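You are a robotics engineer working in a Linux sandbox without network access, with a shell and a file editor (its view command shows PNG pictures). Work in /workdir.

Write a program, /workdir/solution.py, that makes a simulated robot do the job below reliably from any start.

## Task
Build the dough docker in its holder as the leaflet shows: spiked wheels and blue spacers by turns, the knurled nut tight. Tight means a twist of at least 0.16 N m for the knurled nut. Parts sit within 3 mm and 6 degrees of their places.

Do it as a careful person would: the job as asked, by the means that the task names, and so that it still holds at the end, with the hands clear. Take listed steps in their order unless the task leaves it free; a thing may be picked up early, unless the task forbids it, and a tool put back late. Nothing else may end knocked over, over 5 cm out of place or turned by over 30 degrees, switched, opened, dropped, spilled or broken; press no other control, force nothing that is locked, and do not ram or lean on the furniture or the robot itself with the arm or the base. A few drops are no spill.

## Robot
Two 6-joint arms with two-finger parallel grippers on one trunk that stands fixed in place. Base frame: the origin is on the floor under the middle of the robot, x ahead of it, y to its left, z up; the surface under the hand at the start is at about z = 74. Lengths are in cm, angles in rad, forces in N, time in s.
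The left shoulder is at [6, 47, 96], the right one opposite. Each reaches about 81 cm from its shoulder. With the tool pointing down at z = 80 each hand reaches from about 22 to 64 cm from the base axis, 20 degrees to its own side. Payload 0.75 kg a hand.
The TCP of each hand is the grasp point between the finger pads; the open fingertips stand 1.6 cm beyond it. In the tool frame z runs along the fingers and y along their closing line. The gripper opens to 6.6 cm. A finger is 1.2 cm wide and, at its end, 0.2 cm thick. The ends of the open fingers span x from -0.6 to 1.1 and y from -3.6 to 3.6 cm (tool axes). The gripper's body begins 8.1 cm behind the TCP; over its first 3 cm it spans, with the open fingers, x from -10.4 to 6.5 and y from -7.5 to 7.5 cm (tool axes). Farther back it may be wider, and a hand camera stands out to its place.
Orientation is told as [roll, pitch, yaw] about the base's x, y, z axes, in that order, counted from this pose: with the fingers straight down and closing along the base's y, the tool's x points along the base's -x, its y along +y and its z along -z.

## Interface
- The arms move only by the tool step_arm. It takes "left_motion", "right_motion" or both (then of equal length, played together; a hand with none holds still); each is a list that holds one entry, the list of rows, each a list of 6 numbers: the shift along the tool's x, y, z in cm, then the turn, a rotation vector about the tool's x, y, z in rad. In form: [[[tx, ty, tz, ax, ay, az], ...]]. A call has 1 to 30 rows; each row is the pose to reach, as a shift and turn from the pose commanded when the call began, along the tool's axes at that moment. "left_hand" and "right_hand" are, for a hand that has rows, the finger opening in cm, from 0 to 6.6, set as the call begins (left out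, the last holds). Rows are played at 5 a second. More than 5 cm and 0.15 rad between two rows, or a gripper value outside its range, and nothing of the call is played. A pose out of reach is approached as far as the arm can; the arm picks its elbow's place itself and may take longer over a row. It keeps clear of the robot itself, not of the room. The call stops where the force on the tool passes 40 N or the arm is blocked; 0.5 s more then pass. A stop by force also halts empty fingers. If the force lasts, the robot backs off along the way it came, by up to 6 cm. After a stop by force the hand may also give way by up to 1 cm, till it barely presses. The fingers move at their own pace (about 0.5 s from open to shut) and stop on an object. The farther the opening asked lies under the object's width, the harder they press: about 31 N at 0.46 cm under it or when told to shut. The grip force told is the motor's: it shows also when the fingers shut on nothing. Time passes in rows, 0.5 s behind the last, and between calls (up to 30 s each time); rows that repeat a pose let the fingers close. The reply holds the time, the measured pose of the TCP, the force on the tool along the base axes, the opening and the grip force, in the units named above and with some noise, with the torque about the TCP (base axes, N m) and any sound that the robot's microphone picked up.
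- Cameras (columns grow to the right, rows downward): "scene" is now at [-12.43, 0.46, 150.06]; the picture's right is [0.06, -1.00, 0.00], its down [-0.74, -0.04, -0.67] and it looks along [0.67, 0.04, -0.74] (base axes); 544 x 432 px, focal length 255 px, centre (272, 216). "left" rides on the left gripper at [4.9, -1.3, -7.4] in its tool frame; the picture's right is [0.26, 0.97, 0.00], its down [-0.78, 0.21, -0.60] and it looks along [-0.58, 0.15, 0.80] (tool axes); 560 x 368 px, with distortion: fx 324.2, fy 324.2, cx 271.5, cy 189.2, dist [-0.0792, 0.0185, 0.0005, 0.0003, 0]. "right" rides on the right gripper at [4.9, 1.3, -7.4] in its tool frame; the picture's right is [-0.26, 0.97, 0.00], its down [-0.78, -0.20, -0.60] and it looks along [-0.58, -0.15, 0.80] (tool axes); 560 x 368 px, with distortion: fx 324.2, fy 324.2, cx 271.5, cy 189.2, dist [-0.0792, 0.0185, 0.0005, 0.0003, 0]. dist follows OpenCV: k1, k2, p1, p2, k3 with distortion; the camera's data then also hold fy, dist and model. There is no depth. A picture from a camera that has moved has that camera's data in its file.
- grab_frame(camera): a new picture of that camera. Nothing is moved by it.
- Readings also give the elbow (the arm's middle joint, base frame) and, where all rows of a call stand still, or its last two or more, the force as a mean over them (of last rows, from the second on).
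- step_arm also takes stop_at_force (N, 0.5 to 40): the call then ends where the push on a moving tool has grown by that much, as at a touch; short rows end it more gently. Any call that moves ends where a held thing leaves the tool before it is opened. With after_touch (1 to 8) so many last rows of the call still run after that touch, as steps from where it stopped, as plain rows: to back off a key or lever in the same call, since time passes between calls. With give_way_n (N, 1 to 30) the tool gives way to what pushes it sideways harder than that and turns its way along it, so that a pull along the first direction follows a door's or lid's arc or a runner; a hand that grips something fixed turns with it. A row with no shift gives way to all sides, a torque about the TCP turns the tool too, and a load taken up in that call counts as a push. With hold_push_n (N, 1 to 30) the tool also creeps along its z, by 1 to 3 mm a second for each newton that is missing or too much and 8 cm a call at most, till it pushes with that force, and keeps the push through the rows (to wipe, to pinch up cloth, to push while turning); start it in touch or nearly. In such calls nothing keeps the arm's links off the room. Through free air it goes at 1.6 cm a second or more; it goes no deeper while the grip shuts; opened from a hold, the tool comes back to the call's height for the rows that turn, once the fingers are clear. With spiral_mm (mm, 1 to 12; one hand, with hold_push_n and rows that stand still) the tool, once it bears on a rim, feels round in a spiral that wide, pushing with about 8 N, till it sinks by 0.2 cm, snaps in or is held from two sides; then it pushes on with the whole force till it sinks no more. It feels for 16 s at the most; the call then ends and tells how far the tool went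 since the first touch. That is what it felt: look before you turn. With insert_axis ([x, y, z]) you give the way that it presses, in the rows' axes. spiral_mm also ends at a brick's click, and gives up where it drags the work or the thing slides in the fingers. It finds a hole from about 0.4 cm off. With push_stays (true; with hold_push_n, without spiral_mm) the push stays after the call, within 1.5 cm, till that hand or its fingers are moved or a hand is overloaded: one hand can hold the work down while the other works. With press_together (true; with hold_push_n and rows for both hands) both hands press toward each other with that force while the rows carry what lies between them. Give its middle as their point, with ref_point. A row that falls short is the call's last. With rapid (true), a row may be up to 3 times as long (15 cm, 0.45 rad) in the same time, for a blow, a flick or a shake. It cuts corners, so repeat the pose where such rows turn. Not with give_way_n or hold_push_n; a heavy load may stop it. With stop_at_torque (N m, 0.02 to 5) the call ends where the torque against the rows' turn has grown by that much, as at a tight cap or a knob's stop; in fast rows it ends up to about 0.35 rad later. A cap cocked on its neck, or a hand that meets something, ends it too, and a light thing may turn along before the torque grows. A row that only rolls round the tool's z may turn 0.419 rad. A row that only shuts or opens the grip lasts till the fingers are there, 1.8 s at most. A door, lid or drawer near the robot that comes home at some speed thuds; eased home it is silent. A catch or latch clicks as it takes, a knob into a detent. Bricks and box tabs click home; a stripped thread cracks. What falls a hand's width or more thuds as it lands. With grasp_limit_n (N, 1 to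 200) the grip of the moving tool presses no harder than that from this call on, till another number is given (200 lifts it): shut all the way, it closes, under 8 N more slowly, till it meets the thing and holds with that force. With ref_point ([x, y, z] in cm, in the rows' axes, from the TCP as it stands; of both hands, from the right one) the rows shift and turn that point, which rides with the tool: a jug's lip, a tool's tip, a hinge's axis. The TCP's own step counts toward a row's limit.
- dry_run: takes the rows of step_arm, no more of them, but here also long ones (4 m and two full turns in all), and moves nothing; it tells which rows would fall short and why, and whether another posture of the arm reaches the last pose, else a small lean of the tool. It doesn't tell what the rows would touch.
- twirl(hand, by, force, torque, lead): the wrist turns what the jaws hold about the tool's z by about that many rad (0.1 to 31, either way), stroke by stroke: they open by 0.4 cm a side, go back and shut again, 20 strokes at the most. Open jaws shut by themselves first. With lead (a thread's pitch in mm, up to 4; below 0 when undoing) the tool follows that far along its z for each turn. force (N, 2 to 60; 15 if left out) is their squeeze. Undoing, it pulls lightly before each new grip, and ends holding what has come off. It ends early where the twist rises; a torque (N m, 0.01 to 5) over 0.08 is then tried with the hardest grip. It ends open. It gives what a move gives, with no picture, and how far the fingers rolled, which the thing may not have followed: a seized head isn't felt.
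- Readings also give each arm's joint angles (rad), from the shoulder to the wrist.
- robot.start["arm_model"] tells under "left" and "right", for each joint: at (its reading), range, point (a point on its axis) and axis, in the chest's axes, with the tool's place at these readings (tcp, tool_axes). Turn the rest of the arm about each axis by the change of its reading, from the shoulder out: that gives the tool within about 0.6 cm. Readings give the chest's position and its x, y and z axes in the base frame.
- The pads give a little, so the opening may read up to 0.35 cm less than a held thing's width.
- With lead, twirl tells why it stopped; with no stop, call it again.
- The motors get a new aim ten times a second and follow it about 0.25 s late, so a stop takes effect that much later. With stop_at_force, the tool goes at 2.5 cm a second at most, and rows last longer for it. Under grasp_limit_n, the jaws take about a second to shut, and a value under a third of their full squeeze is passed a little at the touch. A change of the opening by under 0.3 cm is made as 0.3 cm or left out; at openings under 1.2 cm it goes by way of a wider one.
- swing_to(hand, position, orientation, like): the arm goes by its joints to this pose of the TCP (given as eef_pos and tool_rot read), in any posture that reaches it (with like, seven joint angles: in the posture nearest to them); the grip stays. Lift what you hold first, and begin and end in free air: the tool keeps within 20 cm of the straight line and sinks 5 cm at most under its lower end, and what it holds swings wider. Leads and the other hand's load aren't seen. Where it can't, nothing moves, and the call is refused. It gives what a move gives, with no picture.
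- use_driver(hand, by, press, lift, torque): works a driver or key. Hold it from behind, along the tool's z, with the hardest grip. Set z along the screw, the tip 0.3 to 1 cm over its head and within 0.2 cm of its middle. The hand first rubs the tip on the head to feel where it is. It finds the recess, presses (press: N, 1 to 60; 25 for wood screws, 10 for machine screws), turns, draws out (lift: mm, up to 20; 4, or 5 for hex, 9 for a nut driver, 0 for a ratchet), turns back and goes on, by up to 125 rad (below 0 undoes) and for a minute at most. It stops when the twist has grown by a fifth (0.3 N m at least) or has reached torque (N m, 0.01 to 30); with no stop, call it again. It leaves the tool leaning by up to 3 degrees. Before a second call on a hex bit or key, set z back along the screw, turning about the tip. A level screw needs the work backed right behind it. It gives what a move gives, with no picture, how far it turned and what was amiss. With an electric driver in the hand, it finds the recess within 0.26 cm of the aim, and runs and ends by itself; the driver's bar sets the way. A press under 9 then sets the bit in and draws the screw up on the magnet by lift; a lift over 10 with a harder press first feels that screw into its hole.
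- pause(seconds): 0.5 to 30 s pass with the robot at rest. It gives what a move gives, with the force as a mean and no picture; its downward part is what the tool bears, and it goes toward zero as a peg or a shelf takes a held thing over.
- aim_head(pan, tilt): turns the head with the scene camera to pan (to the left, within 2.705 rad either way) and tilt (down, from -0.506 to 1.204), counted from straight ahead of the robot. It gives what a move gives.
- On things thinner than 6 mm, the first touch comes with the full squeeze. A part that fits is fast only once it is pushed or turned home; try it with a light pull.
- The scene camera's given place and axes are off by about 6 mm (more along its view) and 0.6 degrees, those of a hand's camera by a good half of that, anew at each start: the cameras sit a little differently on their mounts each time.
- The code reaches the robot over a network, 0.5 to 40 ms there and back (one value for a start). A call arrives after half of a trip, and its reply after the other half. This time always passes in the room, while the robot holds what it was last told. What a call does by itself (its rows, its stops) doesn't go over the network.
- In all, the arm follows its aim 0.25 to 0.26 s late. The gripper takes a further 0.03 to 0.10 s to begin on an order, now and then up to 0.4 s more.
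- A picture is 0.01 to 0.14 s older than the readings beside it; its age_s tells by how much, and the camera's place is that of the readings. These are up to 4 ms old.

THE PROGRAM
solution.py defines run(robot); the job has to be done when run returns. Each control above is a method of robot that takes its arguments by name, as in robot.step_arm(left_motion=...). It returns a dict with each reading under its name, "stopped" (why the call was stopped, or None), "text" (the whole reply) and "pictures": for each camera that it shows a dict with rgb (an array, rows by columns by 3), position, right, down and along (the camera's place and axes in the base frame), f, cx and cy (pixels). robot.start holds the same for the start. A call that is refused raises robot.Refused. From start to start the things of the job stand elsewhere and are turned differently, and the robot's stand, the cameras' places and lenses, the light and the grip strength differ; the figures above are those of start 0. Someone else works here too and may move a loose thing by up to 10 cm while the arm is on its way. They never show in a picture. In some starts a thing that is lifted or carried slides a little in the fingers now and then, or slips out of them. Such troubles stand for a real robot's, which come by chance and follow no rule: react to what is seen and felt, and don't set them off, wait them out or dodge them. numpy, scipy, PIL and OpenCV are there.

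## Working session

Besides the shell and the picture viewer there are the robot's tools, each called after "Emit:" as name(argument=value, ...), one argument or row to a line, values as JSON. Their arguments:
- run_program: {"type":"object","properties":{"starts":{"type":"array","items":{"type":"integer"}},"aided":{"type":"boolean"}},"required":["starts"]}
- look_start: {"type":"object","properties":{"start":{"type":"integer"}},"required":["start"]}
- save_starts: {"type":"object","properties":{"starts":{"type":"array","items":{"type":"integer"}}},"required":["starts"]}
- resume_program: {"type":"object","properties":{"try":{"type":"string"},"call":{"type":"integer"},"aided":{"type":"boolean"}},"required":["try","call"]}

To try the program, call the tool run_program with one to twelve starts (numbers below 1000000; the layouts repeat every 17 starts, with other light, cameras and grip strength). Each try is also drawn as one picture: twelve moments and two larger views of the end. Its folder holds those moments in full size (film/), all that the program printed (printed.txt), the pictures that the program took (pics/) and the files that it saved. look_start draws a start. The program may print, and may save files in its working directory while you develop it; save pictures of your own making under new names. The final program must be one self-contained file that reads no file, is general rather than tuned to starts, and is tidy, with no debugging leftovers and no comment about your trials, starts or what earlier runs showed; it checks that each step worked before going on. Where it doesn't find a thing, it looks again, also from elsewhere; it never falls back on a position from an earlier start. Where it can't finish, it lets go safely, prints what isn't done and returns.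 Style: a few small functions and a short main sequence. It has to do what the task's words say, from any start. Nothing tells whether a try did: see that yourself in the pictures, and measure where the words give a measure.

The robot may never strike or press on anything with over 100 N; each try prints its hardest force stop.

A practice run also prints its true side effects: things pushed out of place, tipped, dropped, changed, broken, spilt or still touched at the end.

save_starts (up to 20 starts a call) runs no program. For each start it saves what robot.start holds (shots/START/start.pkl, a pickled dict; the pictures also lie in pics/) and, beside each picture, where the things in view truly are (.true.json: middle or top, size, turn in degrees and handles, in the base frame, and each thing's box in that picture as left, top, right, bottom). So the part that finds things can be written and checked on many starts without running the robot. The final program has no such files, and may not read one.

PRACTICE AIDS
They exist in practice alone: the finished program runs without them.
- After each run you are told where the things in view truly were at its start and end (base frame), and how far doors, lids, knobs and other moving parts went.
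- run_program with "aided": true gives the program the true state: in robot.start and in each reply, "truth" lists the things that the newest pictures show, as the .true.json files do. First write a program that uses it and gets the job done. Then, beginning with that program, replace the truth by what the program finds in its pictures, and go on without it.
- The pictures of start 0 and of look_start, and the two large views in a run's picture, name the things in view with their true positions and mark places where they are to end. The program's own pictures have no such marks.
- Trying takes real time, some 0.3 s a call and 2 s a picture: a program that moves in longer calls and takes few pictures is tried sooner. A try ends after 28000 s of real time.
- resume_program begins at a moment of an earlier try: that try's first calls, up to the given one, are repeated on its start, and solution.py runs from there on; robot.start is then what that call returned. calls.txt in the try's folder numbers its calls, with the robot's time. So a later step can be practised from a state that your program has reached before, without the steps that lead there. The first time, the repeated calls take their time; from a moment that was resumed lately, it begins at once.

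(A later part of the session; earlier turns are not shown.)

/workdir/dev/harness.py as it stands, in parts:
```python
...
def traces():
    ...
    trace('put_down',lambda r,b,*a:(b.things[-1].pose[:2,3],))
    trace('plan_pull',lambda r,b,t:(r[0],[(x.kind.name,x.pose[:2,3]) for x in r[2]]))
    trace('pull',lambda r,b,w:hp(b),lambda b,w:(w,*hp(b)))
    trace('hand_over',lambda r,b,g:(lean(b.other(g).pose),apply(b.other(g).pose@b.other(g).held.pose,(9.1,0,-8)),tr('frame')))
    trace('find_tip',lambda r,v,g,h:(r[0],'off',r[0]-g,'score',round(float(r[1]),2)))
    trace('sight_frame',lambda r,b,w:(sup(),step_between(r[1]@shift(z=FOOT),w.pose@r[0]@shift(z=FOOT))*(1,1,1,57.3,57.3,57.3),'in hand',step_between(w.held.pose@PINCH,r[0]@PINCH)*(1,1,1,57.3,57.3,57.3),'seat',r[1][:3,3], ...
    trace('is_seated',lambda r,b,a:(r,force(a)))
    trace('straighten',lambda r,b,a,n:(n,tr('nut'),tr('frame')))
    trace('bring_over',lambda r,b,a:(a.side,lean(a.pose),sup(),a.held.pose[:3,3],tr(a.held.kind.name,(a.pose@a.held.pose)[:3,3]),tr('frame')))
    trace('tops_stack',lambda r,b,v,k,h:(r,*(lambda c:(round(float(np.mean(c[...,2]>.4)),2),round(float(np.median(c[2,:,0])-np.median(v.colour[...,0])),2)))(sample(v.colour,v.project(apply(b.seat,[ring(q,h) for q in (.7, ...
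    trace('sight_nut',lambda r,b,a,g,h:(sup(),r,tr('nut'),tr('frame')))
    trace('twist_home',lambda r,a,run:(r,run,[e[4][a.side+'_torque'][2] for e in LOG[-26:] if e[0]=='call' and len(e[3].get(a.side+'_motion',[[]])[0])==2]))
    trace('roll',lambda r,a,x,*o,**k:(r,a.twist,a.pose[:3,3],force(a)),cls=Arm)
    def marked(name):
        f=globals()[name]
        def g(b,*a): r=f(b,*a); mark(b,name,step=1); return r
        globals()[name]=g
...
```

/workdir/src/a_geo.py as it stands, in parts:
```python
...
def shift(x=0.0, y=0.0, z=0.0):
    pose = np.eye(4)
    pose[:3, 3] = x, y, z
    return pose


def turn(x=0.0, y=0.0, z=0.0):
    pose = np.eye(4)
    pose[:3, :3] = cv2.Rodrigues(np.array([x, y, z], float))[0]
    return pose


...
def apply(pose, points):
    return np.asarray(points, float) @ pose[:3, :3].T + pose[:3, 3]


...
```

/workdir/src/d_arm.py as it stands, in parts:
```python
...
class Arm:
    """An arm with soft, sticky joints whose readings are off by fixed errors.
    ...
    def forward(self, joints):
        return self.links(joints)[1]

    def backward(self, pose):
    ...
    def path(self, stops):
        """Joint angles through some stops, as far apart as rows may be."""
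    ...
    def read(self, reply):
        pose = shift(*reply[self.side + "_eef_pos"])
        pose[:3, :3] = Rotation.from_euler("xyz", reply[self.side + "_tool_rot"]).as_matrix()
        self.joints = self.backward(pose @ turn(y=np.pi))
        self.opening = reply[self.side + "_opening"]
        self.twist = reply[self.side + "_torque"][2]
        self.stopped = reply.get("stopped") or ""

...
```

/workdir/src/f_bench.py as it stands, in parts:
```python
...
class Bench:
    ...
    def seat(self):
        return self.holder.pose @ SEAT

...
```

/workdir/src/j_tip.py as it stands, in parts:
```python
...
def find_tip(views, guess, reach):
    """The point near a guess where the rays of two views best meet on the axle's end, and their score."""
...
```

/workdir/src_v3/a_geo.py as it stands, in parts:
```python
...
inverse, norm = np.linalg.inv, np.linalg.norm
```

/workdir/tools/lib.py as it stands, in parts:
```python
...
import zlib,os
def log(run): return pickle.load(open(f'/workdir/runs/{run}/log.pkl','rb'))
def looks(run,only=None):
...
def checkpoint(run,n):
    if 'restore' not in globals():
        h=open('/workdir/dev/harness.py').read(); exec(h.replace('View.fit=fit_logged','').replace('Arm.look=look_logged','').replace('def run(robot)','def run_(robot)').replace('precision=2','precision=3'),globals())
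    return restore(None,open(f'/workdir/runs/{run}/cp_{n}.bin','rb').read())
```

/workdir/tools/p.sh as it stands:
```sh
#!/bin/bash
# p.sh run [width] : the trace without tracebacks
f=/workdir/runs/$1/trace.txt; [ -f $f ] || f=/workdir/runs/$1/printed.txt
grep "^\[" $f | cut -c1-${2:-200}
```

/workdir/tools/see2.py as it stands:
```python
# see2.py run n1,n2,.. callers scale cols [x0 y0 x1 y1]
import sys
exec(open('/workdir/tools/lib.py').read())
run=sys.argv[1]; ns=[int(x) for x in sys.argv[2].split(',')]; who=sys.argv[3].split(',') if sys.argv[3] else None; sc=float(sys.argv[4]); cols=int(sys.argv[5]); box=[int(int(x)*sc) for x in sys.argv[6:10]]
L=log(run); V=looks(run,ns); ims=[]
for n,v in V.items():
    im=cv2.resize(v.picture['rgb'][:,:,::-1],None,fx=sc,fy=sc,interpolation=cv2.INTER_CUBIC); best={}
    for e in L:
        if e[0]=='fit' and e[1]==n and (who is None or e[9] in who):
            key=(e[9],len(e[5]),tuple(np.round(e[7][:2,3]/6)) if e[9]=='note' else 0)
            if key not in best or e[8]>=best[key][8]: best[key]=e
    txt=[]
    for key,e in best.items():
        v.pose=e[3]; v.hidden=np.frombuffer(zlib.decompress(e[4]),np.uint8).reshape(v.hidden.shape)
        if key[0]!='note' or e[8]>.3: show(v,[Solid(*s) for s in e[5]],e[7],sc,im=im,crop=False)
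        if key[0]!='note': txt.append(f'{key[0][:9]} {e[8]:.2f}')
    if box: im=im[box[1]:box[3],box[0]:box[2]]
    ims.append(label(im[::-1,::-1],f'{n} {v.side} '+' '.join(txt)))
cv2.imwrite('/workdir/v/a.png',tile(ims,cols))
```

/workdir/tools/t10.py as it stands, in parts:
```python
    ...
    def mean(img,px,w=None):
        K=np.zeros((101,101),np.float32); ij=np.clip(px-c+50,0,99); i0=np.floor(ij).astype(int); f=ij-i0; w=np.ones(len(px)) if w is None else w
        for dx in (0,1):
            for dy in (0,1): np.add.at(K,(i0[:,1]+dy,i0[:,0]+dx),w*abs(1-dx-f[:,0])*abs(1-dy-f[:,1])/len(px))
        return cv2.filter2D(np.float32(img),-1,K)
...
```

```bash
cd /workdir; for s in 5 12 14 8; do echo "=== $s"; tools/p.sh 038_start$s 250 | awk '/mark put on the nut/{f=1} f' | grep -v "shut_on" | tail -42 ; done | cut -c1-250 | head -150
```

```text
=== 5
[321 538s] == mark put on the nut
[323 545s]   sight_nut {2: 0.88} [44.56 10.05 90.55] ([45.3, 10.0, 91.2], -135.0, 6) ([46.0, 1.1, 83.2], -80.0, 6)
[325 548s]   roll True -0.06 [44.52 10.11 92.24] [1.6, -1.6, 1.1]
[326 548s]   sight_nut {2: 0.8} [44.63 10.03 90.6 ] ([45.3, 10.0, 91.2], -135.0, 6) ([46.0, 1.1, 83.2], -80.0, 6)
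[330 556s]   roll True 0.05 [45.11 10.1  92.17] [-3.2, 3.0, 6.5]
[332 561s]   roll True -0.03 [45.05  9.97 91.49] [-0.4, 1.3, 1.2]
[334 563s] SETBACK the nut is not to be seen on the axle @ attempt>tighten>grip_nut>sight_nut
[336 568s]   locate_holder [47.34  2.59] -80.3 true ([46.5, 1.7, 79.4], -80.0, 0)
[338 573s]   learn_from_holder True {13: 0.8}
[338 573s]   calibrate left [45.8   1.91] -78.9 true ([46.5, 1.7, 79.4], -80.0, 0)
[338 573s]   search True {}
[341 583s]   sight_nut {2: 0.9} [45.65  9.33 90.52] ([46.4, 9.2, 91.2], 19.0, 5) ([46.9, 0.2, 83.2], -82.0, 5)
[343 585s]   roll True -0.02 [45.84  9.38 92.56] [0.7, 0.6, 1.0]
[344 585s]   sight_nut {2: 0.78} [45.75  9.26 90.66] ([46.4, 9.2, 91.2], 19.0, 5) ([46.9, 0.2, 83.2], -82.0, 5)
[347 592s]   roll True 0.08 [45.95  9.3  92.03] [-0.7, 2.1, 2.5]
[349 597s]   roll True -0.08 [45.79  9.21 91.4 ] [1.2, -1.2, 0.6]
[350 597s]   sight_nut {2: 0.73} [46.07  9.25 90.52] ([46.7, 9.2, 91.1], 50.0, 6) ([47.0, 0.2, 83.2], -83.0, 6)
[355 605s]   roll True 0.07 [46.19  9.24 92.64] [-0.9, 0.5, 0.9]
[357 610s]   roll True -0.06 [46.22  9.47 92.41] [-3.3, 3.9, -1.5]
[358 610s]   sight_nut {2: 0.78} [46.13  9.26 90.5 ] ([46.7, 9.2, 90.9], 80.0, 6) ([47.0, 0.2, 83.2], -83.0, 6)
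[363 619s]   roll True 0.07 [46.27  9.29 92.65] [-3.0, 3.7, 0.3]
[365 624s]   roll True -0.05 [46.3   9.26 92.71] [-4.2, 3.7, -0.9]
[366 624s]   sight_nut {2: 0.78} [46.03  9.27 90.32] ([46.7, 9.2, 90.8], 110.0, 6) ([47.0, 0.2, 83.2], -83.0, 6)
[371 633s]   roll True 0.07 [45.83  9.2  92.67] [3.9, -3.8, 0.8]
[373 638s]   roll True -0.01 [45.74  9.17 92.94] [-2.7, 3.4, -0.9]
[374 638s]   sight_nut {2: 0.81} [45.91  9.25 90.3 ] ([46.6, 9.2, 90.7], 139.0, 5) ([47.0, 0.2, 83.2], -83.0, 5)
[377 645s]   roll True 0.01 [45.97  9.29 92.34] [-1.7, 1.5, 1.9]
[379 650s]   roll True -0.02 [46.    9.32 92.21] [0.8, -0.3, -0.1]
[380 650s]   sight_nut {2: 0.72} [46.01  9.25 90.12] ([46.6, 9.2, 90.6], 169.0, 6) ([47.0, 0.2, 83.2], -83.0, 6)
[383 656s]   !! step_arm stopped in row 15 (left hand): the torque grew by the amount asked; the commanded pose is now the measured one []
[383 656s]   roll False -0.03 [45.77  9.34 92.3 ] [-3.1, 2.2, -0.6]
[385 660s]   roll True -0.07 [47.83 12.57 92.43] [-1.3, 13.2, 7.5]
[387 662s] SETBACK the nut is not to be seen on the axle @ attempt>tighten>grip_nut>sight_nut
[389 665s]   locate_holder [48.44  2.44] -86.4 true ([47.7, 1.5, 79.4], -86.0, 0)
[391 671s]   learn_from_holder True {13: 0.77}
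[391 671s]   calibrate left [46.97  1.78] -85.2 true ([47.7, 1.5, 79.4], -86.0, 0)
[391 671s]   search True {}
[395 682s] SETBACK the nut is not to be seen on the axle @ attempt>tighten>sight_nut
[395 682s] end; real 1485 cpu 82
=== 12
[372 687s]   sight_nut {2: 0.85} [40.8   6.41 90.43] ([40.8, 6.3, 91.3], 104.0, 1) ([44.7, -1.7, 83.2], -63.0, 1)
[376 694s]   roll True 0.07 [40.57  6.34 92.36] [-1.8, 0.8, -0.6]
[378 699s]   roll True -0.05 [40.61  6.36 92.37] [0.2, 0.0, 0.5]
[379 699s]   sight_nut {2: 0.87} [40.61  6.27 90.35] ([40.6, 6.2, 91.1], 135.0, 0) ([44.7, -1.7, 83.2], -62.0, 0)
[381 705s]   roll True 0.06 [40.55  6.26 92.18] [-0.3, 1.0, -0.1]
[383 710s]   roll True -0.02 [40.57  6.18 92.21] [2.4, -2.0, 0.7]
[384 710s]   sight_nut {2: 0.83} [40.6   6.3  90.21] ([40.6, 6.2, 91.0], 166.0, 0) ([44.7, -1.7, 83.2], -62.0, 0)
[386 715s]   roll True 0.07 [40.57  6.26 92.08] [-0.2, -0.5, 0.3]
[388 720s]   roll True -0.04 [40.52  6.34 92.11] [0.6, -1.6, 0.9]
[389 720s]   sight_nut {2: 0.82} [40.56  6.35 90.08] ([40.5, 6.3, 90.9], -163.0, 0) ([44.7, -1.6, 83.2], -62.0, 0)
[391 726s]   roll True 0.05 [40.51  6.3  92.03] [-0.3, -0.3, -0.5]
[393 731s]   roll True -0.04 [40.47  6.38 92.09] [-1.3, 2.6, -0.6]
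[394 731s]   sight_nut {2: 0.84} [40.62  6.33 90.01] ([40.6, 6.2, 90.8], -131.0, 0) ([44.7, -1.7, 83.2], -62.0, 0)
[396 736s]   roll True 0.07 [40.41  6.34 92.07] [-1.3, 1.4, 0.2]
[398 742s]   roll True -0.04 [40.45  6.29 92.07] [-1.4, 0.6, -0.1]
[399 742s]   sight_nut {2: 0.87} [40.59  6.31 89.88] ([40.6, 6.2, 90.7], -98.0, 0) ([44.7, -1.7, 83.2], -62.0, 0)
[401 747s]   roll True 0.07 [40.49  6.28 92.08] [-1.8, 1.1, -0.3]
[403 752s]   roll True -0.01 [40.39  6.33 91.96] [-1.6, 3.2, -1.2]
[404 752s]   sight_nut {2: 0.85} [40.61  6.29 89.75] ([40.6, 6.2, 90.6], -63.0, 0) ([44.7, -1.7, 83.2], -62.0, 0)
[409 760s]   !! step_arm stopped in row 12 (left hand): the torque grew by the amount asked; the commanded pose is now the measured one []
[409 760s]   roll False -0.09 [40.88  6.71 92.26] [-5.0, 9.2, 6.4]
[411 763s]   roll True -0.06 [40.9   6.31 92.38] [-2.2, 3.5, -1.4]
[412 763s]   sight_nut {2: 0.84} [40.57  6.26 89.7 ] ([40.5, 6.2, 90.5], 109.0, 0) ([44.8, -1.7, 83.2], -62.0, 0)
[440 790s]   twist_home False 0.07 [0.03, 0.14, 0.13, 0.15, 0.13, 0.21, 0.24, 0.24, 0.28, 0.26, 0.24, 0.25, 0.23, 0.02, 0.04, 0.07, 0.11, 0.08, 0.12, 0.14, 0.16, 0.19, 0.21, 0.22, 0.16]
[442 794s]   roll True -0.03 [40.82  6.68 91.44] [0.5, -0.3, 0.1]
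[443 794s]   sight_nut {2: 0.82} [41.33  6.55 89.74] ([41.2, 6.5, 90.5], 108.0, 3) ([44.9, -1.7, 83.2], -64.0, 3)
[447 800s]   !! step_arm stopped in row 4 (left hand): the held thing left the tool; the commanded pose is now the measured one []
[447 800s]   roll False 0.03 [41.05  5.94 91.93] [-2.3, -1.8, 1.1]
[449 803s]   roll True 0.04 [40.98  5.87 91.94] [0.8, -1.1, -0.5]
[450 803s]   sight_nut {2: 0.85} [40.92  6.4  89.59] ([40.8, 6.3, 90.5], 109.0, 1) ([44.8, -1.7, 83.2], -63.0, 1)
[462 816s]   twist_home True 0.07 [0.04, 0.02, 0.03, -0.03, -0.04, 0.05, 0.09, 0.2, 0.17, 0.24, 0.31, 0.34, 0.37]
[464 819s]   roll True -0.03 [41.12  6.54 91.74] [0.8, -0.7, 0.1]
[465 819s]   sight_nut {2: 0.83} [41.03  6.56 89.73] ([41.0, 6.5, 90.5], 108.0, 2) ([44.8, -1.6, 83.2], -63.0, 2)
[469 825s]   roll True 0.05 [40.64  6.5  91.75] [-0.1, 1.2, -1.8]
[470 825s]   sight_nut {2: 0.84} [40.9   6.47 89.73] ([40.9, 6.4, 90.5], 108.0, 1) ([44.8, -1.6, 83.2], -63.0, 1)
[476 832s]   roll True 0.0 [40.72  6.24 91.58] [1.8, -0.8, -0.5]
[477 832s]   sight_nut {2: 0.83} [40.88  6.46 89.69] ([40.8, 6.4, 90.5], 108.0, 1) ([44.8, -1.7, 83.2], -63.0, 1)
[484 841s]   roll True 0.06 [40.69  6.3  92.04] [1.8, -2.0, -0.2]
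[485 841s]   sight_nut {2: 0.88} [40.78  6.46 89.69] ([40.7, 6.4, 90.5], 108.0, 1) ([44.7, -1.6, 83.2], -63.0, 1)
[489 847s]   straighten [40.61  6.32 89.59] ([40.5, 6.2, 90.5], 109.0, 0) ([44.7, -1.7, 83.2], -62.0, 0)
[491 850s] == mark tighten the nut
[492 854s] end; real 2067 cpu 65
=== 14
[379 659s] == mark put on the nut
[381 662s]   sight_nut {2: 0.84} [38.14  3.53 90.56] ([37.4, 4.5, 91.3], 57.0, 0) ([35.6, 13.3, 83.2], 101.0, 0)
[383 665s]   roll True -0.03 [36.38  1.72 90.49] [1.2, 3.0, 8.7]
[385 666s] SETBACK the nut is not to be seen on the axle @ attempt>tighten>grip_nut>sight_nut
[385 666s] end; real 1295 cpu 64
=== 8
```

```bash
cd /workdir; cat > tools/calls.py <<'E'
exec(open('/workdir/tools/lib.py').read())
r,a,b=sys.argv[1],int(sys.argv[2]),int(sys.argv[3])
for e in log(r):
    if e[0]=='call' and a<=e[1]<=b:
        k,q=e[3],e[4]
        side='left' if 'left_motion' in k or k.get('camera')=='left' or k.get('hand')=='left' else 'right'
        rows=k.get(side+'_motion')
        print(e[1],e[2],side,round(q['clock'],1),{x:y for x,y in k.items() if 'motion' not in x and x!='insert_axis'},(len(rows[0]),np.array(rows[0][-1])) if rows else '')
        if rows or e[2]!='grab_frame': print('      ',q[side+'_eef_pos'],q[side+'_joint angles'],q[side+'_contact_force'],q[side+'_torque'],q[side+'_opening'],(q.get('stopped') or '')[:80])
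E
python3 tools/calls.py 038_start5 380 386; python3 tools/calls.py 038_start14 380 385; grep -n twirl runs/025_start7/calls.txt | head; grep -n "twirl" -B2 -A6 runs/025_start7/printed.txt | cut -c1-250 | head -40
```

```text
380 step_arm right 662.2 {'right_hand': 4.5} (15, array([ 0.02,  0.49, -3.5 , -0.02,  0.23, -1.77]))
       [36.02, 4.43, 95.78] [1.033, 0.764, 0.0, 0.749, 0.03, 1.4, -2.491] [1.1, 1.6, -0.5] [0.06, 0.03, -0.06] 4.54 
361:361 518.4 s twirl
363:363 572.2 s twirl
365:365 574.3 s twirl
4-      left joints allow a turn about the tool's z of: [5.585, -0.349] | the left tool went since the first touch: [0.01, -0.22, -0.64] | stopped in row 3 (left hand): it sank and bears again, or is held from two sides; the commanded pose is now the
5-[360 472s] == mark seated
6:[361 518s] twirl ([45.0, 6.5, 91.1], 68.0, 0) ([44.2, -2.4, 83.2], -95.0, 0) [44.86  6.93 91.83] 2.3 6.02 [-2.1, 2.0, -1.3] [-0.03, -0.02, 0.06]
7-      fingers rolled: 12.008 | strokes: 5
8:[363 572s]   !! twirl the grip shut on nothing []
9:[363 572s] twirl ([46.3, 6.3, 91.0], 93.0, 6) ([44.4, -2.5, 83.2], -97.0, 6) [45.25  6.93 93.44] 1.81 0.0 [2.4, -2.0, 2.3] [0.02, 0.0, 0.0]
10-      fingers rolled: 5.585 | strokes: 5 | stopped: the grip shut on nothing
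11:[365 574s]   !! twirl the jaws are shut, and hold nothing []
12:[365 574s] twirl ([46.3, 6.3, 91.0], 93.0, 6) ([44.4, -2.5, 83.2], -97.0, 6) [45.24  6.93 93.44] 1.81 0.0 [1.9, -1.3, 1.9] [0.04, 0.03, -0.03]
13-      fingers rolled: 0.0 | strokes: 0 | stopped: the jaws are shut, and hold nothing
14-[366 574s] end; real 415 cpu 1Traceback (most recent call last):
  File "/workdir/tools/calls.py", line 8, in <module>
    print(e[1],e[2],side,round(q['clock'],1),{x:y for x,y in k.items() if 'motion' not in x and x!='insert_axis'},(len(rows[0]),np.array(rows[0][-1])) if rows else '')
                               ~^^^^^^^^^
KeyError: 'clock'
Traceback (most recent call last):
  File "/workdir/tools/calls.py", line 8, in <module>
    print(e[1],e[2],side,round(q['clock'],1),{x:y for x,y in k.items() if 'motion' not in x and x!='insert_axis'},(len(rows[0]),np.array(rows[0][-1])) if rows else '')
                               ~^^^^^^^^^
KeyError: 'clock'
```

```bash
cd /workdir; sed -i "s/round(q\['clock'\],1)/round(q.get('clock',0),1)/" tools/calls.py; python3 tools/calls.py 038_start5 379 386; python3 tools/calls.py 038_start14 380 385; python3 tools/calls.py 038_start5 329 333
```

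```text
379 step_arm left 649.7 {'left_hand': 4.5} (15, array([ 0.  ,  0.  ,  0.  , -0.  , -0.  ,  0.58]))
       [46.55, 8.18, 92.07] [0.789, 0.766, 0.0, 0.855, -0.072, 1.468, 2.81] [0.8, -0.3, -0.1] [-0.09, -0.01, -0.02] 4.54 
380 grab_frame left 0 {'camera': 'left'} 
381 step_arm left 651.0 {} (2, array([ 0.06,  0.07, -0.24, -0.  ,  0.  , -0.04]))
       [46.44, 8.21, 92.1] [0.789, 0.766, 0.0, 0.853, -0.068, 1.475, 2.848] [1.2, -0.5, 0.1] [0.06, 0.03, -0.04] 4.54 
382 step_arm left 652.5 {'left_hand': 0.0, 'grasp_limit_n': 25} (4, array([ 0., -0.,  0., -0., -0.,  0.]))
       [46.34, 8.23, 92.11] [0.791, 0.766, 0.0, 0.853, -0.068, 1.478, 2.857] [-2.7, 2.2, 0.2] [-0.09, 0.1, 0.0] 2.57 
383 step_arm left 656.2 {'stop_at_torque': 0.15} (15, array([ 0.  , -0.  ,  0.  , -0.  , -0.  , -0.55]))
       [46.32, 8.21, 92.14] [0.791, 0.766, 0.0, 0.852, -0.068, 1.48, -2.44] [-3.1, 2.2, -0.6] [0.02, -0.04, -0.03] 1.58 stopped in row 15 (left hand): the torque grew by the amount asked; the commande
384 step_arm left 657.7 {'left_hand': 4.5} (4, array([0., 0., 0., 0., 0., 0.]))
       [46.44, 8.11, 92.13] [0.789, 0.766, 0.0, 0.852, -0.068, 1.473, -2.436] [1.4, -1.4, 0.3] [0.05, 0.05, -0.08] 4.54 
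385 step_arm left 660.2 {'left_hand': 4.5} (10, array([0.  , 0.  , 0.  , 0.  , 0.  , 2.84]))
       [48.48, 11.47, 92.29] [0.731, 0.761, 0.0, 0.857, -0.094, 1.504, 0.995] [-1.3, 13.2, 7.5] [-0.04, -0.2, -0.07] 4.15 
386 grab_frame left 0 {'camera': 'left'} 
380 step_arm right 662.2 {'right_hand': 4.5} (15, array([ 0.02,  0.49, -3.5 , -0.02,  0.23, -1.77]))
       [36.02, 4.43, 95.78] [1.033, 0.764, 0.0, 0.749, 0.03, 1.4, -2.491] [1.1, 1.6, -0.5] [0.06, 0.03, -0.06] 4.54 
381 grab_frame right 0 {'camera': 'right'} 
382 step_arm right 663.7 {} (5, array([-2.18,  3.34,  6.69, -0.19, -0.25,  0.01]))
       [35.27, 3.14, 90.98] [1.03, 1.105, 0.0, 0.237, 0.038, 1.831, -2.503] [-2.6, 0.0, 8.6] [0.25, 0.0, 0.0] 4.56 
383 step_arm right 664.6 {'right_hand': 4.5} (2, array([ 0.  ,  0.  ,  0.  ,  0.  , -0.  , -0.34]))
       [35.39, 3.03, 90.63] [1.028, 1.065, 0.0, 0.33, 0.037, 1.778, -2.836] [1.2, 3.0, 8.7] [0.25, 0.09, -0.03] 4.56 
384 grab_frame right 0 {'camera': 'right'} 
385 step_arm right 666.4 {} (4, array([-1.54,  0.07, -3.48,  0.  , -0.02,  0.  ]))
       [34.69, 1.56, 92.06] [1.025, 1.047, 0.0, 0.321, 0.038, 1.869, -2.841] [1.9, 3.2, -0.1] [-0.04, 0.02, 0.03] 4.54 
329 step_arm left 551.4 {'left_hand': 0.0, 'grasp_limit_n': 25} (4, array([ 0.,  0.,  0., -0., -0., -0.]))
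       [45.17, 8.97, 92.79] [0.796, 0.686, 0.0, 0.976, -0.072, 1.424, 2.85] [1.2, -1.7, 0.3] [0.05, 0.15, -0.06] 2.57 
330 step_arm left 556.2 {'stop_at_torque': 0.15, 'hold_push_n': 4} (15, array([ 0.  ,  0.  ,  0.  , -0.  ,  0.  , -0.58]))
       [45.63, 9.03, 92.15] [0.789, 0.681, 0.0, 1.009, -0.07, 1.374, -2.84] [-3.2, 3.0, 6.5] [-0.12, 0.1, 0.05] 2.57 
331 step_arm left 557.7 {'left_hand': 4.5} (4, array([0., 0., 0., 0., 0., 0.]))
       [45.8, 8.96, 91.91] [0.789, 0.686, 0.0, 1.009, -0.073, 1.365, -2.847] [-0.4, 0.1, 1.1] [0.02, 0.06, 0.02] 4.46 
332 step_arm left 561.2 {'left_hand': 4.5} (15, array([0. , 0. , 0. , 0. , 0. , 0.6]))
       [45.56, 8.89, 91.46] [0.792, 0.691, 0.0, 1.014, -0.07, 1.363, 2.82] [-0.4, 1.3, 1.2] [-0.04, -0.01, -0.03] 4.46 
333 grab_frame left 0 {'camera': 'left'} 
```

```bash
cd /workdir; python3 tools/see2.py 038_start0 341,345,360,395,426,465 sight_nut 1 3; python3 - <<'E'
exec(open('/workdir/tools/lib.py').read())
for r in ('038_start0',):
    print([ (e[1],e[2],e[4]) for e in log(r) if e[0]=='look' and e[1]>280])
E
```

```text
[(287, 'left', 2.59), (289, 'left', 2.59), (298, 'right', 6.59), (301, 'left', 2.59), (303, 'left', 2.59), (312, 'right', 6.59), (314, 'right', 6.59), (318, 'right', 6.59), (325, 'left', 6.59), (332, 'left', 2.59), (334, 'left', 2.59), (342, 'left', 4.51), (345, 'left', 4.51), (352, 'left', 4.55), (360, 'left', 4.55), (367, 'left', 4.51), (374, 'left', 4.44), (380, 'left', 4.51), (388, 'left', 4.44), (395, 'left', 4.51), (426, 'left', 4.48), (433, 'left', 4.51), (459, 'left', 4.55), (465, 'left', 4.48)]
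```

View /workdir/v/a.png

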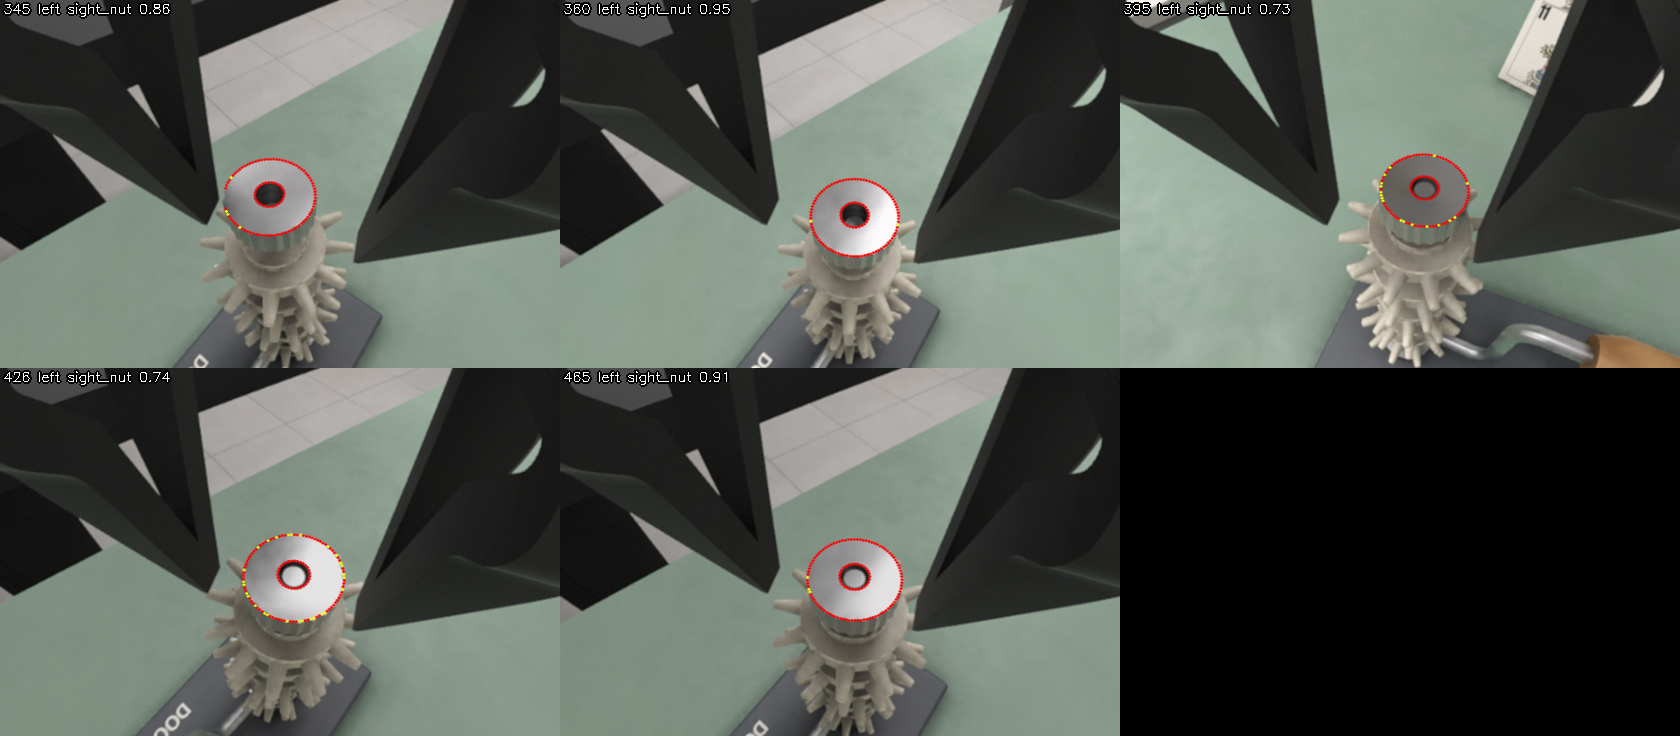

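```bash
cd /workdir; cat > tools/t14.py <<'E'
# error of (tip - held part) at the hover, new finder
exec(open('/workdir/tools/lib.py').read())
def rd(q,side):
    p=shift(*q[side+'_eef_pos']); p[:3,:3]=Rotation.from_euler('xyz',q[side+'_tool_rot']).as_matrix(); return p@turn(y=np.pi)
rows=[]
for r in sorted(glob.glob('/workdir/runs/'+sys.argv[1]+'_*')):
    r=os.path.basename(r); L=log(r); C={e[1]:e for e in L if e[0]=='call'}
    best={}
    for e in L:
        if e[0]=='fit' and e[9]=='bring_over' and (e[1] not in best or e[8]>best[e[1]][8]): best[e[1]]=e
    ns=[e[1] for e in L if e[0]=='look']
    V=looks(r,set(best)|{ns[ns.index(n)-1] for n in best})
    for n,e in best.items():
        if e[8]<.55 or n+3 not in C: continue
        v=V[n]; u=V[ns[ns.index(n)-1]]; side=v.side
        kind='wheel' if len(e[5])>2 else 'nut' if e[5][0][0][:,2].min()>1 else 'spacer'
        prev=max(k for k in C if k<n and C[k][2]=='step_arm')
        q=C[n+3][4]; part=v.tcp@inverse(rd(C[prev][4],side))@rd(q,side)@inverse(v.tcp)@e[7]
        T=[t for t in q['truth'] if kind in t['name'] and t['centre'][2]>91]; F=[t for t in v.truth if 'frame' in t['name']]; H=[t for t in v.truth if 'holder' in t['name']]
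        if not T or not F or not H or F[0]['tilt']>0: continue
        guess=np.r_[part[:2,3],91.2]
        tip,score=find_tip([u,v],guess,2.0)
        th={'wheel':.7,'spacer':.5,'nut':.7}[kind]
        hz=np.radians(H[0]['yaw']); ttip=np.array(H[0]['centre'])-7.5*np.array([np.cos(hz),np.sin(hz),0]); ttip[2]=91.2
        err=(tip-apply(part,(0,0,th)))-(ttip-T[0]['centre'])
        cam=v.tcp[:3,0]*(1,1,0); cam/=norm(cam); le=np.arccos(-v.tcp[2,2])*np.sign(v.tcp[2,0])
        rows.append((kind,le,err@cam,err@np.cross((0,0,1),cam),err[2]))
        print(r,n,kind,side,round(le,2),round(float(score),2),np.array(rows[-1][2:]),'z: tip',round(tip[2],2),'part',round(apply(part,(0,0,th))[2]-T[0]['centre'][2],2),flush=True)
for k in ('wheel','spacer','nut'):
    a=np.array([x[2:] for x in rows if x[0]==k]); print(k,len(a),a.mean(0),a.std(0))
E
python3 tools/t14.py 038
```

```text
038_start0 100 wheel left 0.48 0.73 [-0.34  0.25 -0.39] z: tip 91.03 part 0.22
038_start0 121 spacer left 0.45 0.76 [-0.51  0.02 -0.29] z: tip 91.03 part 0.13
038_start0 142 wheel left 0.45 0.71 [-0.43  0.05 -0.3 ] z: tip 91.04 part 0.14
038_start0 163 spacer left 0.46 0.75 [-0.44  0.17 -0.21] z: tip 91.03 part 0.04
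038_start0 184 wheel left 0.45 0.74 [-0.49  0.14 -0.36] z: tip 91.05 part 0.21
038_start0 205 spacer left 0.43 0.64 [-0.43  0.13 -0.4 ] z: tip 90.97 part 0.17
038_start0 247 spacer left 0.64 0.55 [-0.45  0.15 -0.37] z: tip 90.99 part 0.16
038_start0 268 wheel left 0.2 0.5 [-0.37  0.07 -0.37] z: tip 90.94 part 0.11
038_start0 289 nut left 0.44 0.61 [-0.52  0.04 -0.55] z: tip 90.9 part 0.24
038_start10 139 wheel left 0.45 0.76 [-0.19  0.13  0.15] z: tip 91.08 part -0.27
038_start10 161 spacer right 0.44 0.77 [-0.11  0.04  0.05] z: tip 91.21 part -0.03
038_start10 183 wheel left 0.45 0.78 [-0.12  0.01  0.04] z: tip 91.04 part -0.2
038_start10 205 spacer right 0.46 0.61 [-0.15 -0.05 -0.3 ] z: tip 91.0 part 0.09
038_start10 219 spacer right 0.46 0.77 [-0.11  0.11  0.05] z: tip 91.2 part -0.06
038_start10 241 wheel left 0.44 0.66 [-0.22  0.12  0.12] z: tip 91.04 part -0.28
038_start10 263 spacer right 0.44 0.67 [-0.12 -0.08 -0.32] z: tip 91.04 part 0.16
038_start10 285 wheel left 0.44 0.72 [-0.38  0.15  0.14] z: tip 91.07 part -0.27
038_start10 307 spacer right 0.45 0.64 [-0.01  0.05  0.04] z: tip 91.19 part -0.06
038_start10 329 wheel left 0.65 0.59 [-0.5   0.13 -0.11] z: tip 91.08 part -0.0
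038_start10 351 nut right 0.21 0.49 [-0.17 -0.2  -0.23] z: tip 91.09 part 0.13
038_start10 387 nut right -0.02 0.58 [-0.29  0.1  -0.27] z: tip 91.11 part 0.18
038_start12 113 wheel left 0.46 0.59 [-0.25 -0.06 -0.14] z: tip 91.06 part 0.0
038_start12 134 spacer left 0.45 0.6 [-0.3  -0.01 -0.12] z: tip 91.0 part -0.08
038_start12 176 spacer left 0.27 0.58 [-0.11  0.09  0.02] z: tip 90.95 part -0.27
038_start12 197 wheel left 0.46 0.57 [-0.21  0.05 -0.19] z: tip 91.04 part 0.03
038_start12 219 spacer right 0.65 0.76 [-0.14  0.01 -0.23] z: tip 91.06 part 0.09
038_start12 241 wheel left 0.45 0.54 [ 0.05 -0.08 -0.1 ] z: tip 90.97 part -0.13
038_start12 276 spacer right 0.46 0.65 [-0.04  0.05 -0.22] z: tip 90.99 part 0.01
038_start12 298 wheel left 0.46 0.27 [-0.2   0.04 -0.21] z: tip 90.94 part -0.05
038_start12 320 nut right 0.45 0.61 [ 0.04  0.18 -0.29] z: tip 91.12 part 0.22
038_start12 334 nut right 0.61 0.67 [-0.07 -0.05 -0.51] z: tip 91.02 part 0.33
038_start12 360 nut right 0.64 0.65 [-0.11  0.17 -0.47] z: tip 90.99 part 0.26
038_start13 114 wheel left 0.45 0.74 [-0.34  0.18 -0.13] z: tip 91.06 part -0.01
038_start13 137 spacer right 0.44 0.76 [-0.23 -0.18  0.06] z: tip 91.32 part 0.06
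038_start13 159 wheel left 0.44 0.72 [-0.18  0.2  -0.13] z: tip 91.01 part -0.07
038_start13 180 spacer left 0.45 0.68 [-0.36  0.21 -0.11] z: tip 91.03 part -0.05
038_start13 201 wheel left 0.45 0.67 [-0.34  0.15 -0.25] z: tip 91.04 part 0.09
038_start13 223 spacer left 0.45 0.66 [-0.4   0.19 -0.2 ] z: tip 91.1 part 0.1
038_start13 244 wheel left 0.42 0.62 [-0.38  0.29 -0.14] z: tip 91.1 part 0.05
038_start14 144 wheel left 0.46 0.67 [-0.3   0.21  0.07] z: tip 91.08 part -0.18
038_start14 203 wheel left 0.47 0.7 [-0.3   0.22 -0.01] z: tip 91.07 part -0.13
038_start14 224 spacer left 0.44 0.64 [-0.25  0.24  0.06] z: tip 90.99 part -0.27
038_start14 246 wheel left 0.44 0.52 [-0.29  0.19 -0.07] z: tip 90.97 part -0.16
038_start14 269 spacer right 0.47 0.64 [-0.07  0.08  0.05] z: tip 91.09 part -0.15
038_start14 300 wheel left 0.45 0.55 [-0.24  0.11 -0.08] z: tip 90.99 part -0.13
038_start14 330 spacer left -0.01 0.51 [0.27 0.16 0.26] z: tip 90.96 part -0.5
038_start14 351 wheel left 0.29 0.57 [-0.19  0.24 -0.04] z: tip 90.93 part -0.23
038_start14 373 nut right -0.46 0.52 [-0.36  0.11 -0.15] z: tip 91.04 part -0.01
038_start15 168 wheel left 0.45 0.66 [ 0.17 -0.01  0.19] z: tip 91.27 part -0.13
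038_start15 191 spacer left 0.44 0.67 [ 0.12 -0.09  0.25] z: tip 91.23 part -0.23
038_start15 212 wheel left 0.45 0.69 [ 0.08 -0.07  0.12] z: tip 91.2 part -0.12
038_start15 235 spacer right 0.45 0.73 [-0.16  0.13 -0.17] z: tip 90.94 part -0.08
038_start15 257 wheel left 0.45 0.68 [ 0.17 -0.01 -0.02] z: tip 91.26 part 0.08
038_start15 278 spacer left 0.66 0.59 [ 0.14 -0.12 -0.11] z: tip 91.23 part 0.14
038_start15 299 wheel left 0.45 0.55 [ 0.07 -0.01  0.01] z: tip 91.27 part 0.05
038_start3 123 wheel left 0.45 0.69 [-0.15  0.11  0.  ] z: tip 91.06 part -0.15
038_start3 144 spacer left 0.44 0.68 [-0.14  0.12 -0.05] z: tip 91.03 part -0.12
038_start3 178 wheel left 0.45 0.72 [-0.12  0.09 -0.18] z: tip 91.03 part 0.02
038_start3 199 spacer left 0.45 0.67 [-0.13  0.07 -0.27] z: tip 91.0 part 0.07
038_start3 220 wheel left 0.46 0.74 [-0.09  0.14 -0.09] z: tip 91.05 part -0.06
038_start3 242 spacer right 0.65 0.73 [ 0.05 -0.13  0.22] z: tip 91.18 part -0.24
038_start3 264 wheel left 0.45 0.52 [-0.06 -0.01 -0.16] z: tip 90.97 part -0.08
038_start3 286 spacer left 0.44 0.45 [-0.09  0.14 -0.03] z: tip 91.01 part -0.16
038_start3 307 wheel left 0.43 0.48 [-0.11  0.09 -0.07] z: tip 91.01 part -0.12
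038_start3 329 nut right 0.65 0.54 [ 0.08 -0.09  0.11] z: tip 91.18 part -0.13
038_start4 112 wheel left 0.45 0.69 [-0.04  0.01 -0.06] z: tip 90.98 part -0.17
038_start4 133 spacer left 0.46 0.7 [ 0.1  -0.07 -0.01] z: tip 91.01 part -0.18
038_start4 154 wheel left 0.45 0.67 [ 0.07 -0.08 -0.02] z: tip 91.07 part -0.1
038_start4 175 spacer left 0.44 0.69 [-0.03 -0.04 -0.01] z: tip 90.98 part -0.21
038_start4 231 wheel left 0.2 0.6 [-0.04 -0.11 -0.06] z: tip 90.91 part -0.24
038_start4 252 spacer left 0.45 0.55 [ 0.09 -0.04 -0.03] z: tip 90.95 part -0.22
038_start4 273 wheel left 0.46 0.59 [ 0.09 -0.04 -0.09] z: tip 90.89 part -0.22
038_start4 308 spacer left 0.43 0.56 [ 0.04 -0.1   0.04] z: tip 91.01 part -0.24
038_start4 329 wheel left 0.45 0.55 [-0.04 -0.1  -0.05] z: tip 91.02 part -0.13
038_start4 350 nut left 0.64 0.57 [-0.02  0.01 -0.2 ] z: tip 91.0 part -0.0
038_start4 403 nut left -0.03 0.58 [-0.4  -0.18 -0.3 ] z: tip 91.0 part 0.1
038_start5 116 wheel left 0.46 0.65 [0.12 0.23 0.37] z: tip 91.03 part -0.55
038_start5 137 spacer left 0.47 0.65 [0.38 0.21 0.6 ] z: tip 91.07 part -0.73
038_start5 158 wheel left 0.45 0.65 [0.16 0.22 0.5 ] z: tip 91.14 part -0.56
038_start5 179 spacer left 0.45 0.59 [0.18 0.17 0.4 ] z: tip 91.1 part -0.5
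038_start5 200 wheel left 0.46 0.64 [0.27 0.25 0.45] z: tip 91.17 part -0.48
038_start5 222 spacer left 0.44 0.49 [ 0.62 -0.27  0.32] z: tip 91.04 part -0.48
038_start6 158 wheel left 0.45 0.55 [ 0.05 -0.18 -0.36] z: tip 90.92 part 0.08
038_start6 179 spacer left 0.65 0.55 [ 0.04 -0.25 -0.32] z: tip 90.97 part 0.08
038_start6 201 wheel left 0.45 0.52 [ 0.03 -0.25 -0.25] z: tip 90.99 part 0.04
038_start6 222 spacer left 0.19 0.64 [ 0.04 -0.27 -0.12] z: tip 91.06 part -0.01
038_start6 243 wheel left 0.46 0.46 [ 0.03 -0.27 -0.34] z: tip 90.93 part 0.07
038_start6 264 spacer left 0.64 0.5 [ 0.02 -0.16 -0.22] z: tip 91.0 part 0.02
038_start6 285 wheel left 0.46 0.44 [-0.02 -0.31 -0.19] z: tip 90.99 part -0.02
038_start6 307 spacer right 0.45 0.64 [-0.02 -0.05 -0.08] z: tip 91.25 part 0.14
038_start6 321 spacer right 0.45 0.7 [ 0.03  0.03 -0.07] z: tip 91.28 part 0.14
038_start6 343 wheel left 0.67 0.41 [ 0.02 -0.17 -0.42] z: tip 90.88 part 0.1
038_start6 366 nut right 0.44 0.71 [-0.01  0.1  -0.23] z: tip 91.23 part 0.25
038_start8 139 wheel left 0.44 0.58 [0.14 0.19 0.22] z: tip 91.0 part -0.43
038_start8 161 spacer left 0.2 0.58 [0.24 0.23 0.21] z: tip 91.05 part -0.36
038_start8 196 wheel left 0.45 0.63 [ 0.06  0.15 -0.07] z: tip 91.03 part -0.1
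038_start8 217 spacer left 0.45 0.63 [0.06 0.22 0.06] z: tip 91.02 part -0.24
038_start8 242 wheel left 0.46 0.6 [ 0.05  0.1  -0.04] z: tip 91.14 part -0.02
038_start8 263 spacer left 0.45 0.42 [0.07 0.24 0.11] z: tip 91.04 part -0.27
038_start8 297 wheel left 0.45 0.55 [0.2 0.2 0.5] z: tip 91.36 part -0.35
038_start8 319 spacer right 0.44 0.57 [ 0.04 -0.04  0.1 ] z: tip 91.58 part 0.28
038_start8 350 wheel left 0.46 0.44 [ 0.2  -0.07 -0.19] z: tip 91.07 part 0.06
038_start8 381 nut right 0.66 0.5 [ 0.02  0.06 -0.27] z: tip 91.5 part 0.57
wheel 49 [-0.1   0.06 -0.06] [0.2  0.15 0.22]
spacer 42 [-0.05  0.03 -0.03] [0.23 0.14 0.21]
nut 12 [-0.15  0.02 -0.28] [0.19 0.12 0.17]
```

```bash
cd /workdir; python3 - <<'E'
s=open('tools/t14.py').read()
s=s.replace("part=v.tcp@inverse(rd(C[prev][4],side))@rd(q,side)@inverse(v.tcp)@e[7]","A=Arm.__new__(Arm); A.shoulder=np.array([6,47 if side=='left' else -47,96.]); part=A.forward(A.backward(rd(q,side))+A.backward(v.tcp)-v.joints)@inverse(v.tcp)@e[7]")
s=s.replace("'z: tip'","'hover',(np.array(T[0]['centre'])-ttip),'est',apply(part,(0,0,th))-tip,'z: tip'")
open('tools/t14.py','w').write(s)
E
python3 tools/t14.py 038 | sed 's/038_start//' | cut -c1-150 > v/t14.txt; grep -E "nut|^0 |^5 |^6 |^wheel|^spacer" v/t14.txt
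```

```text
0 100 wheel left 0.48 0.72 [0.13 0.02 0.03] hover [ 0.11 -0.08  1.5 ] est [-0.02 -0.1   1.47] z: tip 91.03 part -0.2
0 121 spacer left 0.45 0.74 [-0.04 -0.11  0.06] hover [ 0.11 -0.08  1.1 ] est [0.13 0.04 1.04] z: tip 91.07 part -0.2
0 142 wheel left 0.45 0.68 [ 0.03 -0.07  0.03] hover [ 0.01 -0.18  1.6 ] est [-0.04 -0.12  1.57] z: tip 91.05 part -0.17
0 163 spacer left 0.46 0.73 [-0.02 -0.03  0.21] hover [ 0.01 -0.08  1.5 ] est [ 0.03 -0.05  1.29] z: tip 91.1 part -0.31
0 184 wheel left 0.45 0.73 [ 0.02 -0.01 -0.02] hover [0.01 0.02 1.5 ] est [-0.01  0.03  1.52] z: tip 91.03 part -0.15
0 205 spacer left 0.43 0.64 [ 0.04 -0.06 -0.01] hover [-0.09  0.02  1.2 ] est [-0.13  0.08  1.21] z: tip 90.97 part -0.22
0 247 spacer left 0.64 0.55 [ 0.01 -0.12  0.04] hover [ 0.01 -0.18  1.3 ] est [-0.03 -0.07  1.26] z: tip 90.99 part -0.24
0 268 wheel left 0.2 0.53 [ 0.04 -0.03 -0.09] hover [ 0.01 -0.28  1.7 ] est [-0.03 -0.25  1.79] z: tip 90.94 part -0.17
0 289 nut left 0.44 0.59 [ 0.01 -0.08 -0.19] hover [ 0.11 -0.18  1.2 ] est [ 0.09 -0.1   1.39] z: tip 90.9 part -0.12
10 351 nut right 0.21 0.51 [ 0.06 -0.06 -0.28] hover [0.22 0.27 1.4 ] est [0.16 0.21 1.68] z: tip 91.09 part 0.18
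10 387 nut right -0.02 0.59 [-0.2   0.04 -0.13] hover [0.12 0.07 1.3 ] est [-0.01 -0.08  1.43] z: tip 91.11 part 0.05
12 320 nut right 0.45 0.61 [-0.01  0.08 -0.12] hover [-0.18  0.08  1.1 ] est [-0.1   0.07  1.22] z: tip 91.16 part 0.08
12 334 nut right 0.61 0.67 [-0.11  0.02 -0.33] hover [-0.18  0.18  0.8 ] est [-0.07  0.18  1.13] z: tip 91.02 part 0.14
12 360 nut right 0.64 0.65 [-0.03  0.12 -0.28] hover [-0.08  0.18  1.1 ] est [0.   0.09 1.38] z: tip 90.99 part 0.07
14 373 nut right -0.46 0.51 [-0.22 -0.01 -0.31] hover [-0.03  0.06  0.5 ] est [ 0.04 -0.15  0.81] z: tip 91.04 part 0.14
3 329 nut right 0.65 0.54 [ 0.   -0.04 -0.12] hover [ 0.05 -0.05  1.3 ] est [ 0.03 -0.01  1.42] z: tip 91.14 part 0.06
4 350 nut left 0.64 0.57 [-0.06  0.06 -0.19] hover [-0.17  0.4   1.1 ] est [-0.11  0.34  1.29] z: tip 91.0 part -0.01
4 403 nut left -0.03 0.58 [-0.39 -0.18 -0.33] hover [0.63 0.2  1.1 ] est [0.24 0.02 1.43] z: tip 90.99 part 0.12
5 116 wheel left 0.46 0.67 [-0.01  0.1   0.04] hover [ 0.31 -0.08  1.6 ] est [ 0.21 -0.09  1.56] z: tip 91.11 part -0.13
5 137 spacer left 0.47 0.66 [0.08 0.1  0.02] hover [ 0.31 -0.18  1.6 ] est [ 0.2  -0.12  1.58] z: tip 91.07 part -0.15
5 158 wheel left 0.45 0.65 [0.04 0.08 0.03] hover [ 0.31 -0.18  1.8 ] est [ 0.23 -0.14  1.77] z: tip 91.1 part -0.14
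5 179 spacer left 0.45 0.59 [ 0.04  0.07 -0.03] hover [ 0.11 -0.18  1.3 ] est [ 0.04 -0.13  1.33] z: tip 91.1 part -0.07
5 200 wheel left 0.46 0.63 [0.16 0.1  0.01] hover [ 0.31 -0.38  1.6 ] est [ 0.22 -0.22  1.59] z: tip 91.14 part -0.07
5 222 spacer left 0.44 0.49 [ 0.04 -0.12  0.08] hover [-0.09  0.02  1.2 ] est [-0.13  0.14  1.12] z: tip 91.04 part -0.23
6 158 wheel left 0.45 0.55 [ 0.09 -0.04 -0.16] hover [0.08 0.01 1.5 ] est [0.   0.07 1.66] z: tip 90.88 part -0.16
6 179 spacer left 0.65 0.56 [ 0.02 -0.14 -0.05] hover [ 0.08 -0.09  1.2 ] est [0.07 0.05 1.25] z: tip 91.0 part -0.15
6 201 wheel left 0.45 0.53 [ 0.06 -0.11 -0.02] hover [-0.02  0.01  1.3 ] est [-0.05  0.14  1.32] z: tip 90.99 part -0.19
6 222 spacer left 0.19 0.65 [ 0.07 -0.14  0.08] hover [ 0.08 -0.19  1.4 ] est [ 0.06 -0.03  1.32] z: tip 91.06 part -0.22
6 243 wheel left 0.46 0.46 [ 0.06 -0.14 -0.09] hover [-0.02 -0.19  1.4 ] est [-0.04 -0.04  1.49] z: tip 90.93 part -0.18
6 264 spacer left 0.64 0.5 [-0.01 -0.1   0.06] hover [-0.02 -0.19  1.3 ] est [-0.   -0.09  1.24] z: tip 91.04 part -0.22
6 285 wheel left 0.46 0.44 [ 0.02 -0.17  0.03] hover [-0.02 -0.19  1.6 ] est [ 0.01 -0.02  1.57] z: tip 90.98 part -0.25
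6 307 spacer right 0.45 0.63 [-0.07 -0.07 -0.05] hover [-0.22 -0.29  0.5 ] est [-0.19 -0.2   0.55] z: tip 91.27 part 0.12
6 321 spacer right 0.45 0.7 [-0.1  -0.02 -0.04] hover [ 0.08 -0.09  1.1 ] est [0.06 0.01 1.14] z: tip 91.28 part 0.13
6 343 wheel left 0.67 0.41 [ 0.03 -0.1  -0.17] hover [ 0.08 -0.09  1.4 ] est [0.05 0.01 1.57] z: tip 90.88 part -0.15
6 366 nut right 0.44 0.7 [-0.05  0.07 -0.21] hover [-0.22  0.01  1.3 ] est [-0.14 -0.02  1.51] z: tip 91.23 part 0.24
8 381 nut right 0.66 0.5 [-0.01 -0.03 -0.21] hover [-0.03  0.1   2.  ] est [-0.04  0.13  2.21] z: tip 91.5 part 0.51
wheel 49 [ 0.01 -0.01 -0.02] [0.08 0.08 0.07]
spacer 42 [ 0.01 -0.    0.01] [0.07 0.09 0.09]
nut 12 [-0.08 -0.   -0.22] [0.12 0.08 0.08]
```

```bash
cd /workdir; cat > tools/t15.py <<'E'
# local seat from the holder in the same picture, against the sighted tip / nut
exec(open('/workdir/tools/lib.py').read())
out=[]
for r in sorted(glob.glob('/workdir/runs/'+sys.argv[1]+'_*')):
    r=os.path.basename(r); L=log(r)
    best={}
    for e in L:
        if e[0]=='fit' and e[9] in('bring_over','sight_nut') and (e[1] not in best or e[8]>best[e[1]][8]): best[e[1]]=e
    ns=[e[1] for e in L if e[0]=='look']
    V=looks(r,set(best)|{ns[ns.index(n)-1] for n in best})
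    cps=sorted(int(f.split('_')[-1][:-4]) for f in glob.glob(f'/workdir/runs/{r}/cp_*.bin'))
    for n,e in best.items():
        if e[8]<.7: continue
        v=V[n]; u=V[ns[ns.index(n)-1]]
        F=[t for t in v.truth if 'frame' in t['name']]
        if not F or F[0]['tilt']>0: continue
        b=checkpoint(r,max(c for c in cps if c<=n))
        if e[9]=='bring_over':
            tip,score=find_tip([u,v],b.seat[:3,3],2.0); views=[u,v]
            if score<.3: continue
        else: tip=e[7][:3,3]; views=[v]
        for w in views:
            out.append(dict(r=r,n=w.n,who=e[9],tip=tip,holder=b.holder.pose,built=len(b.built),pic=w.picture,pose=w.pose,hidden=w.hidden,part=(e[5],w.tcp@inverse(v.tcp)@e[7]),side=w.side))
pickle.dump(out,open('/workdir/v/seats.pkl','wb')); print(len(out))
E
python3 tools/t15.py 038; for s in 0 3 4 5 6 8 10 12 13 14 15; do tools/p.sh 038_start$s | grep " sink" | awk '{print $4}' ; done | sort -n | awk '{a[NR]=$1} END{print NR; for(p=0;p<=20;p++) printf "%s ", a[int(1+p*(NR-1)/20)]; print ""}'
```

```text
236
289
-0.45 -0.11 -0.06 -0.04 -0.02 0.01 0.02 0.03 0.04 0.06 0.07 0.08 0.1 0.11 0.12 0.16 0.17 0.2 0.25 0.38 1.54 
```

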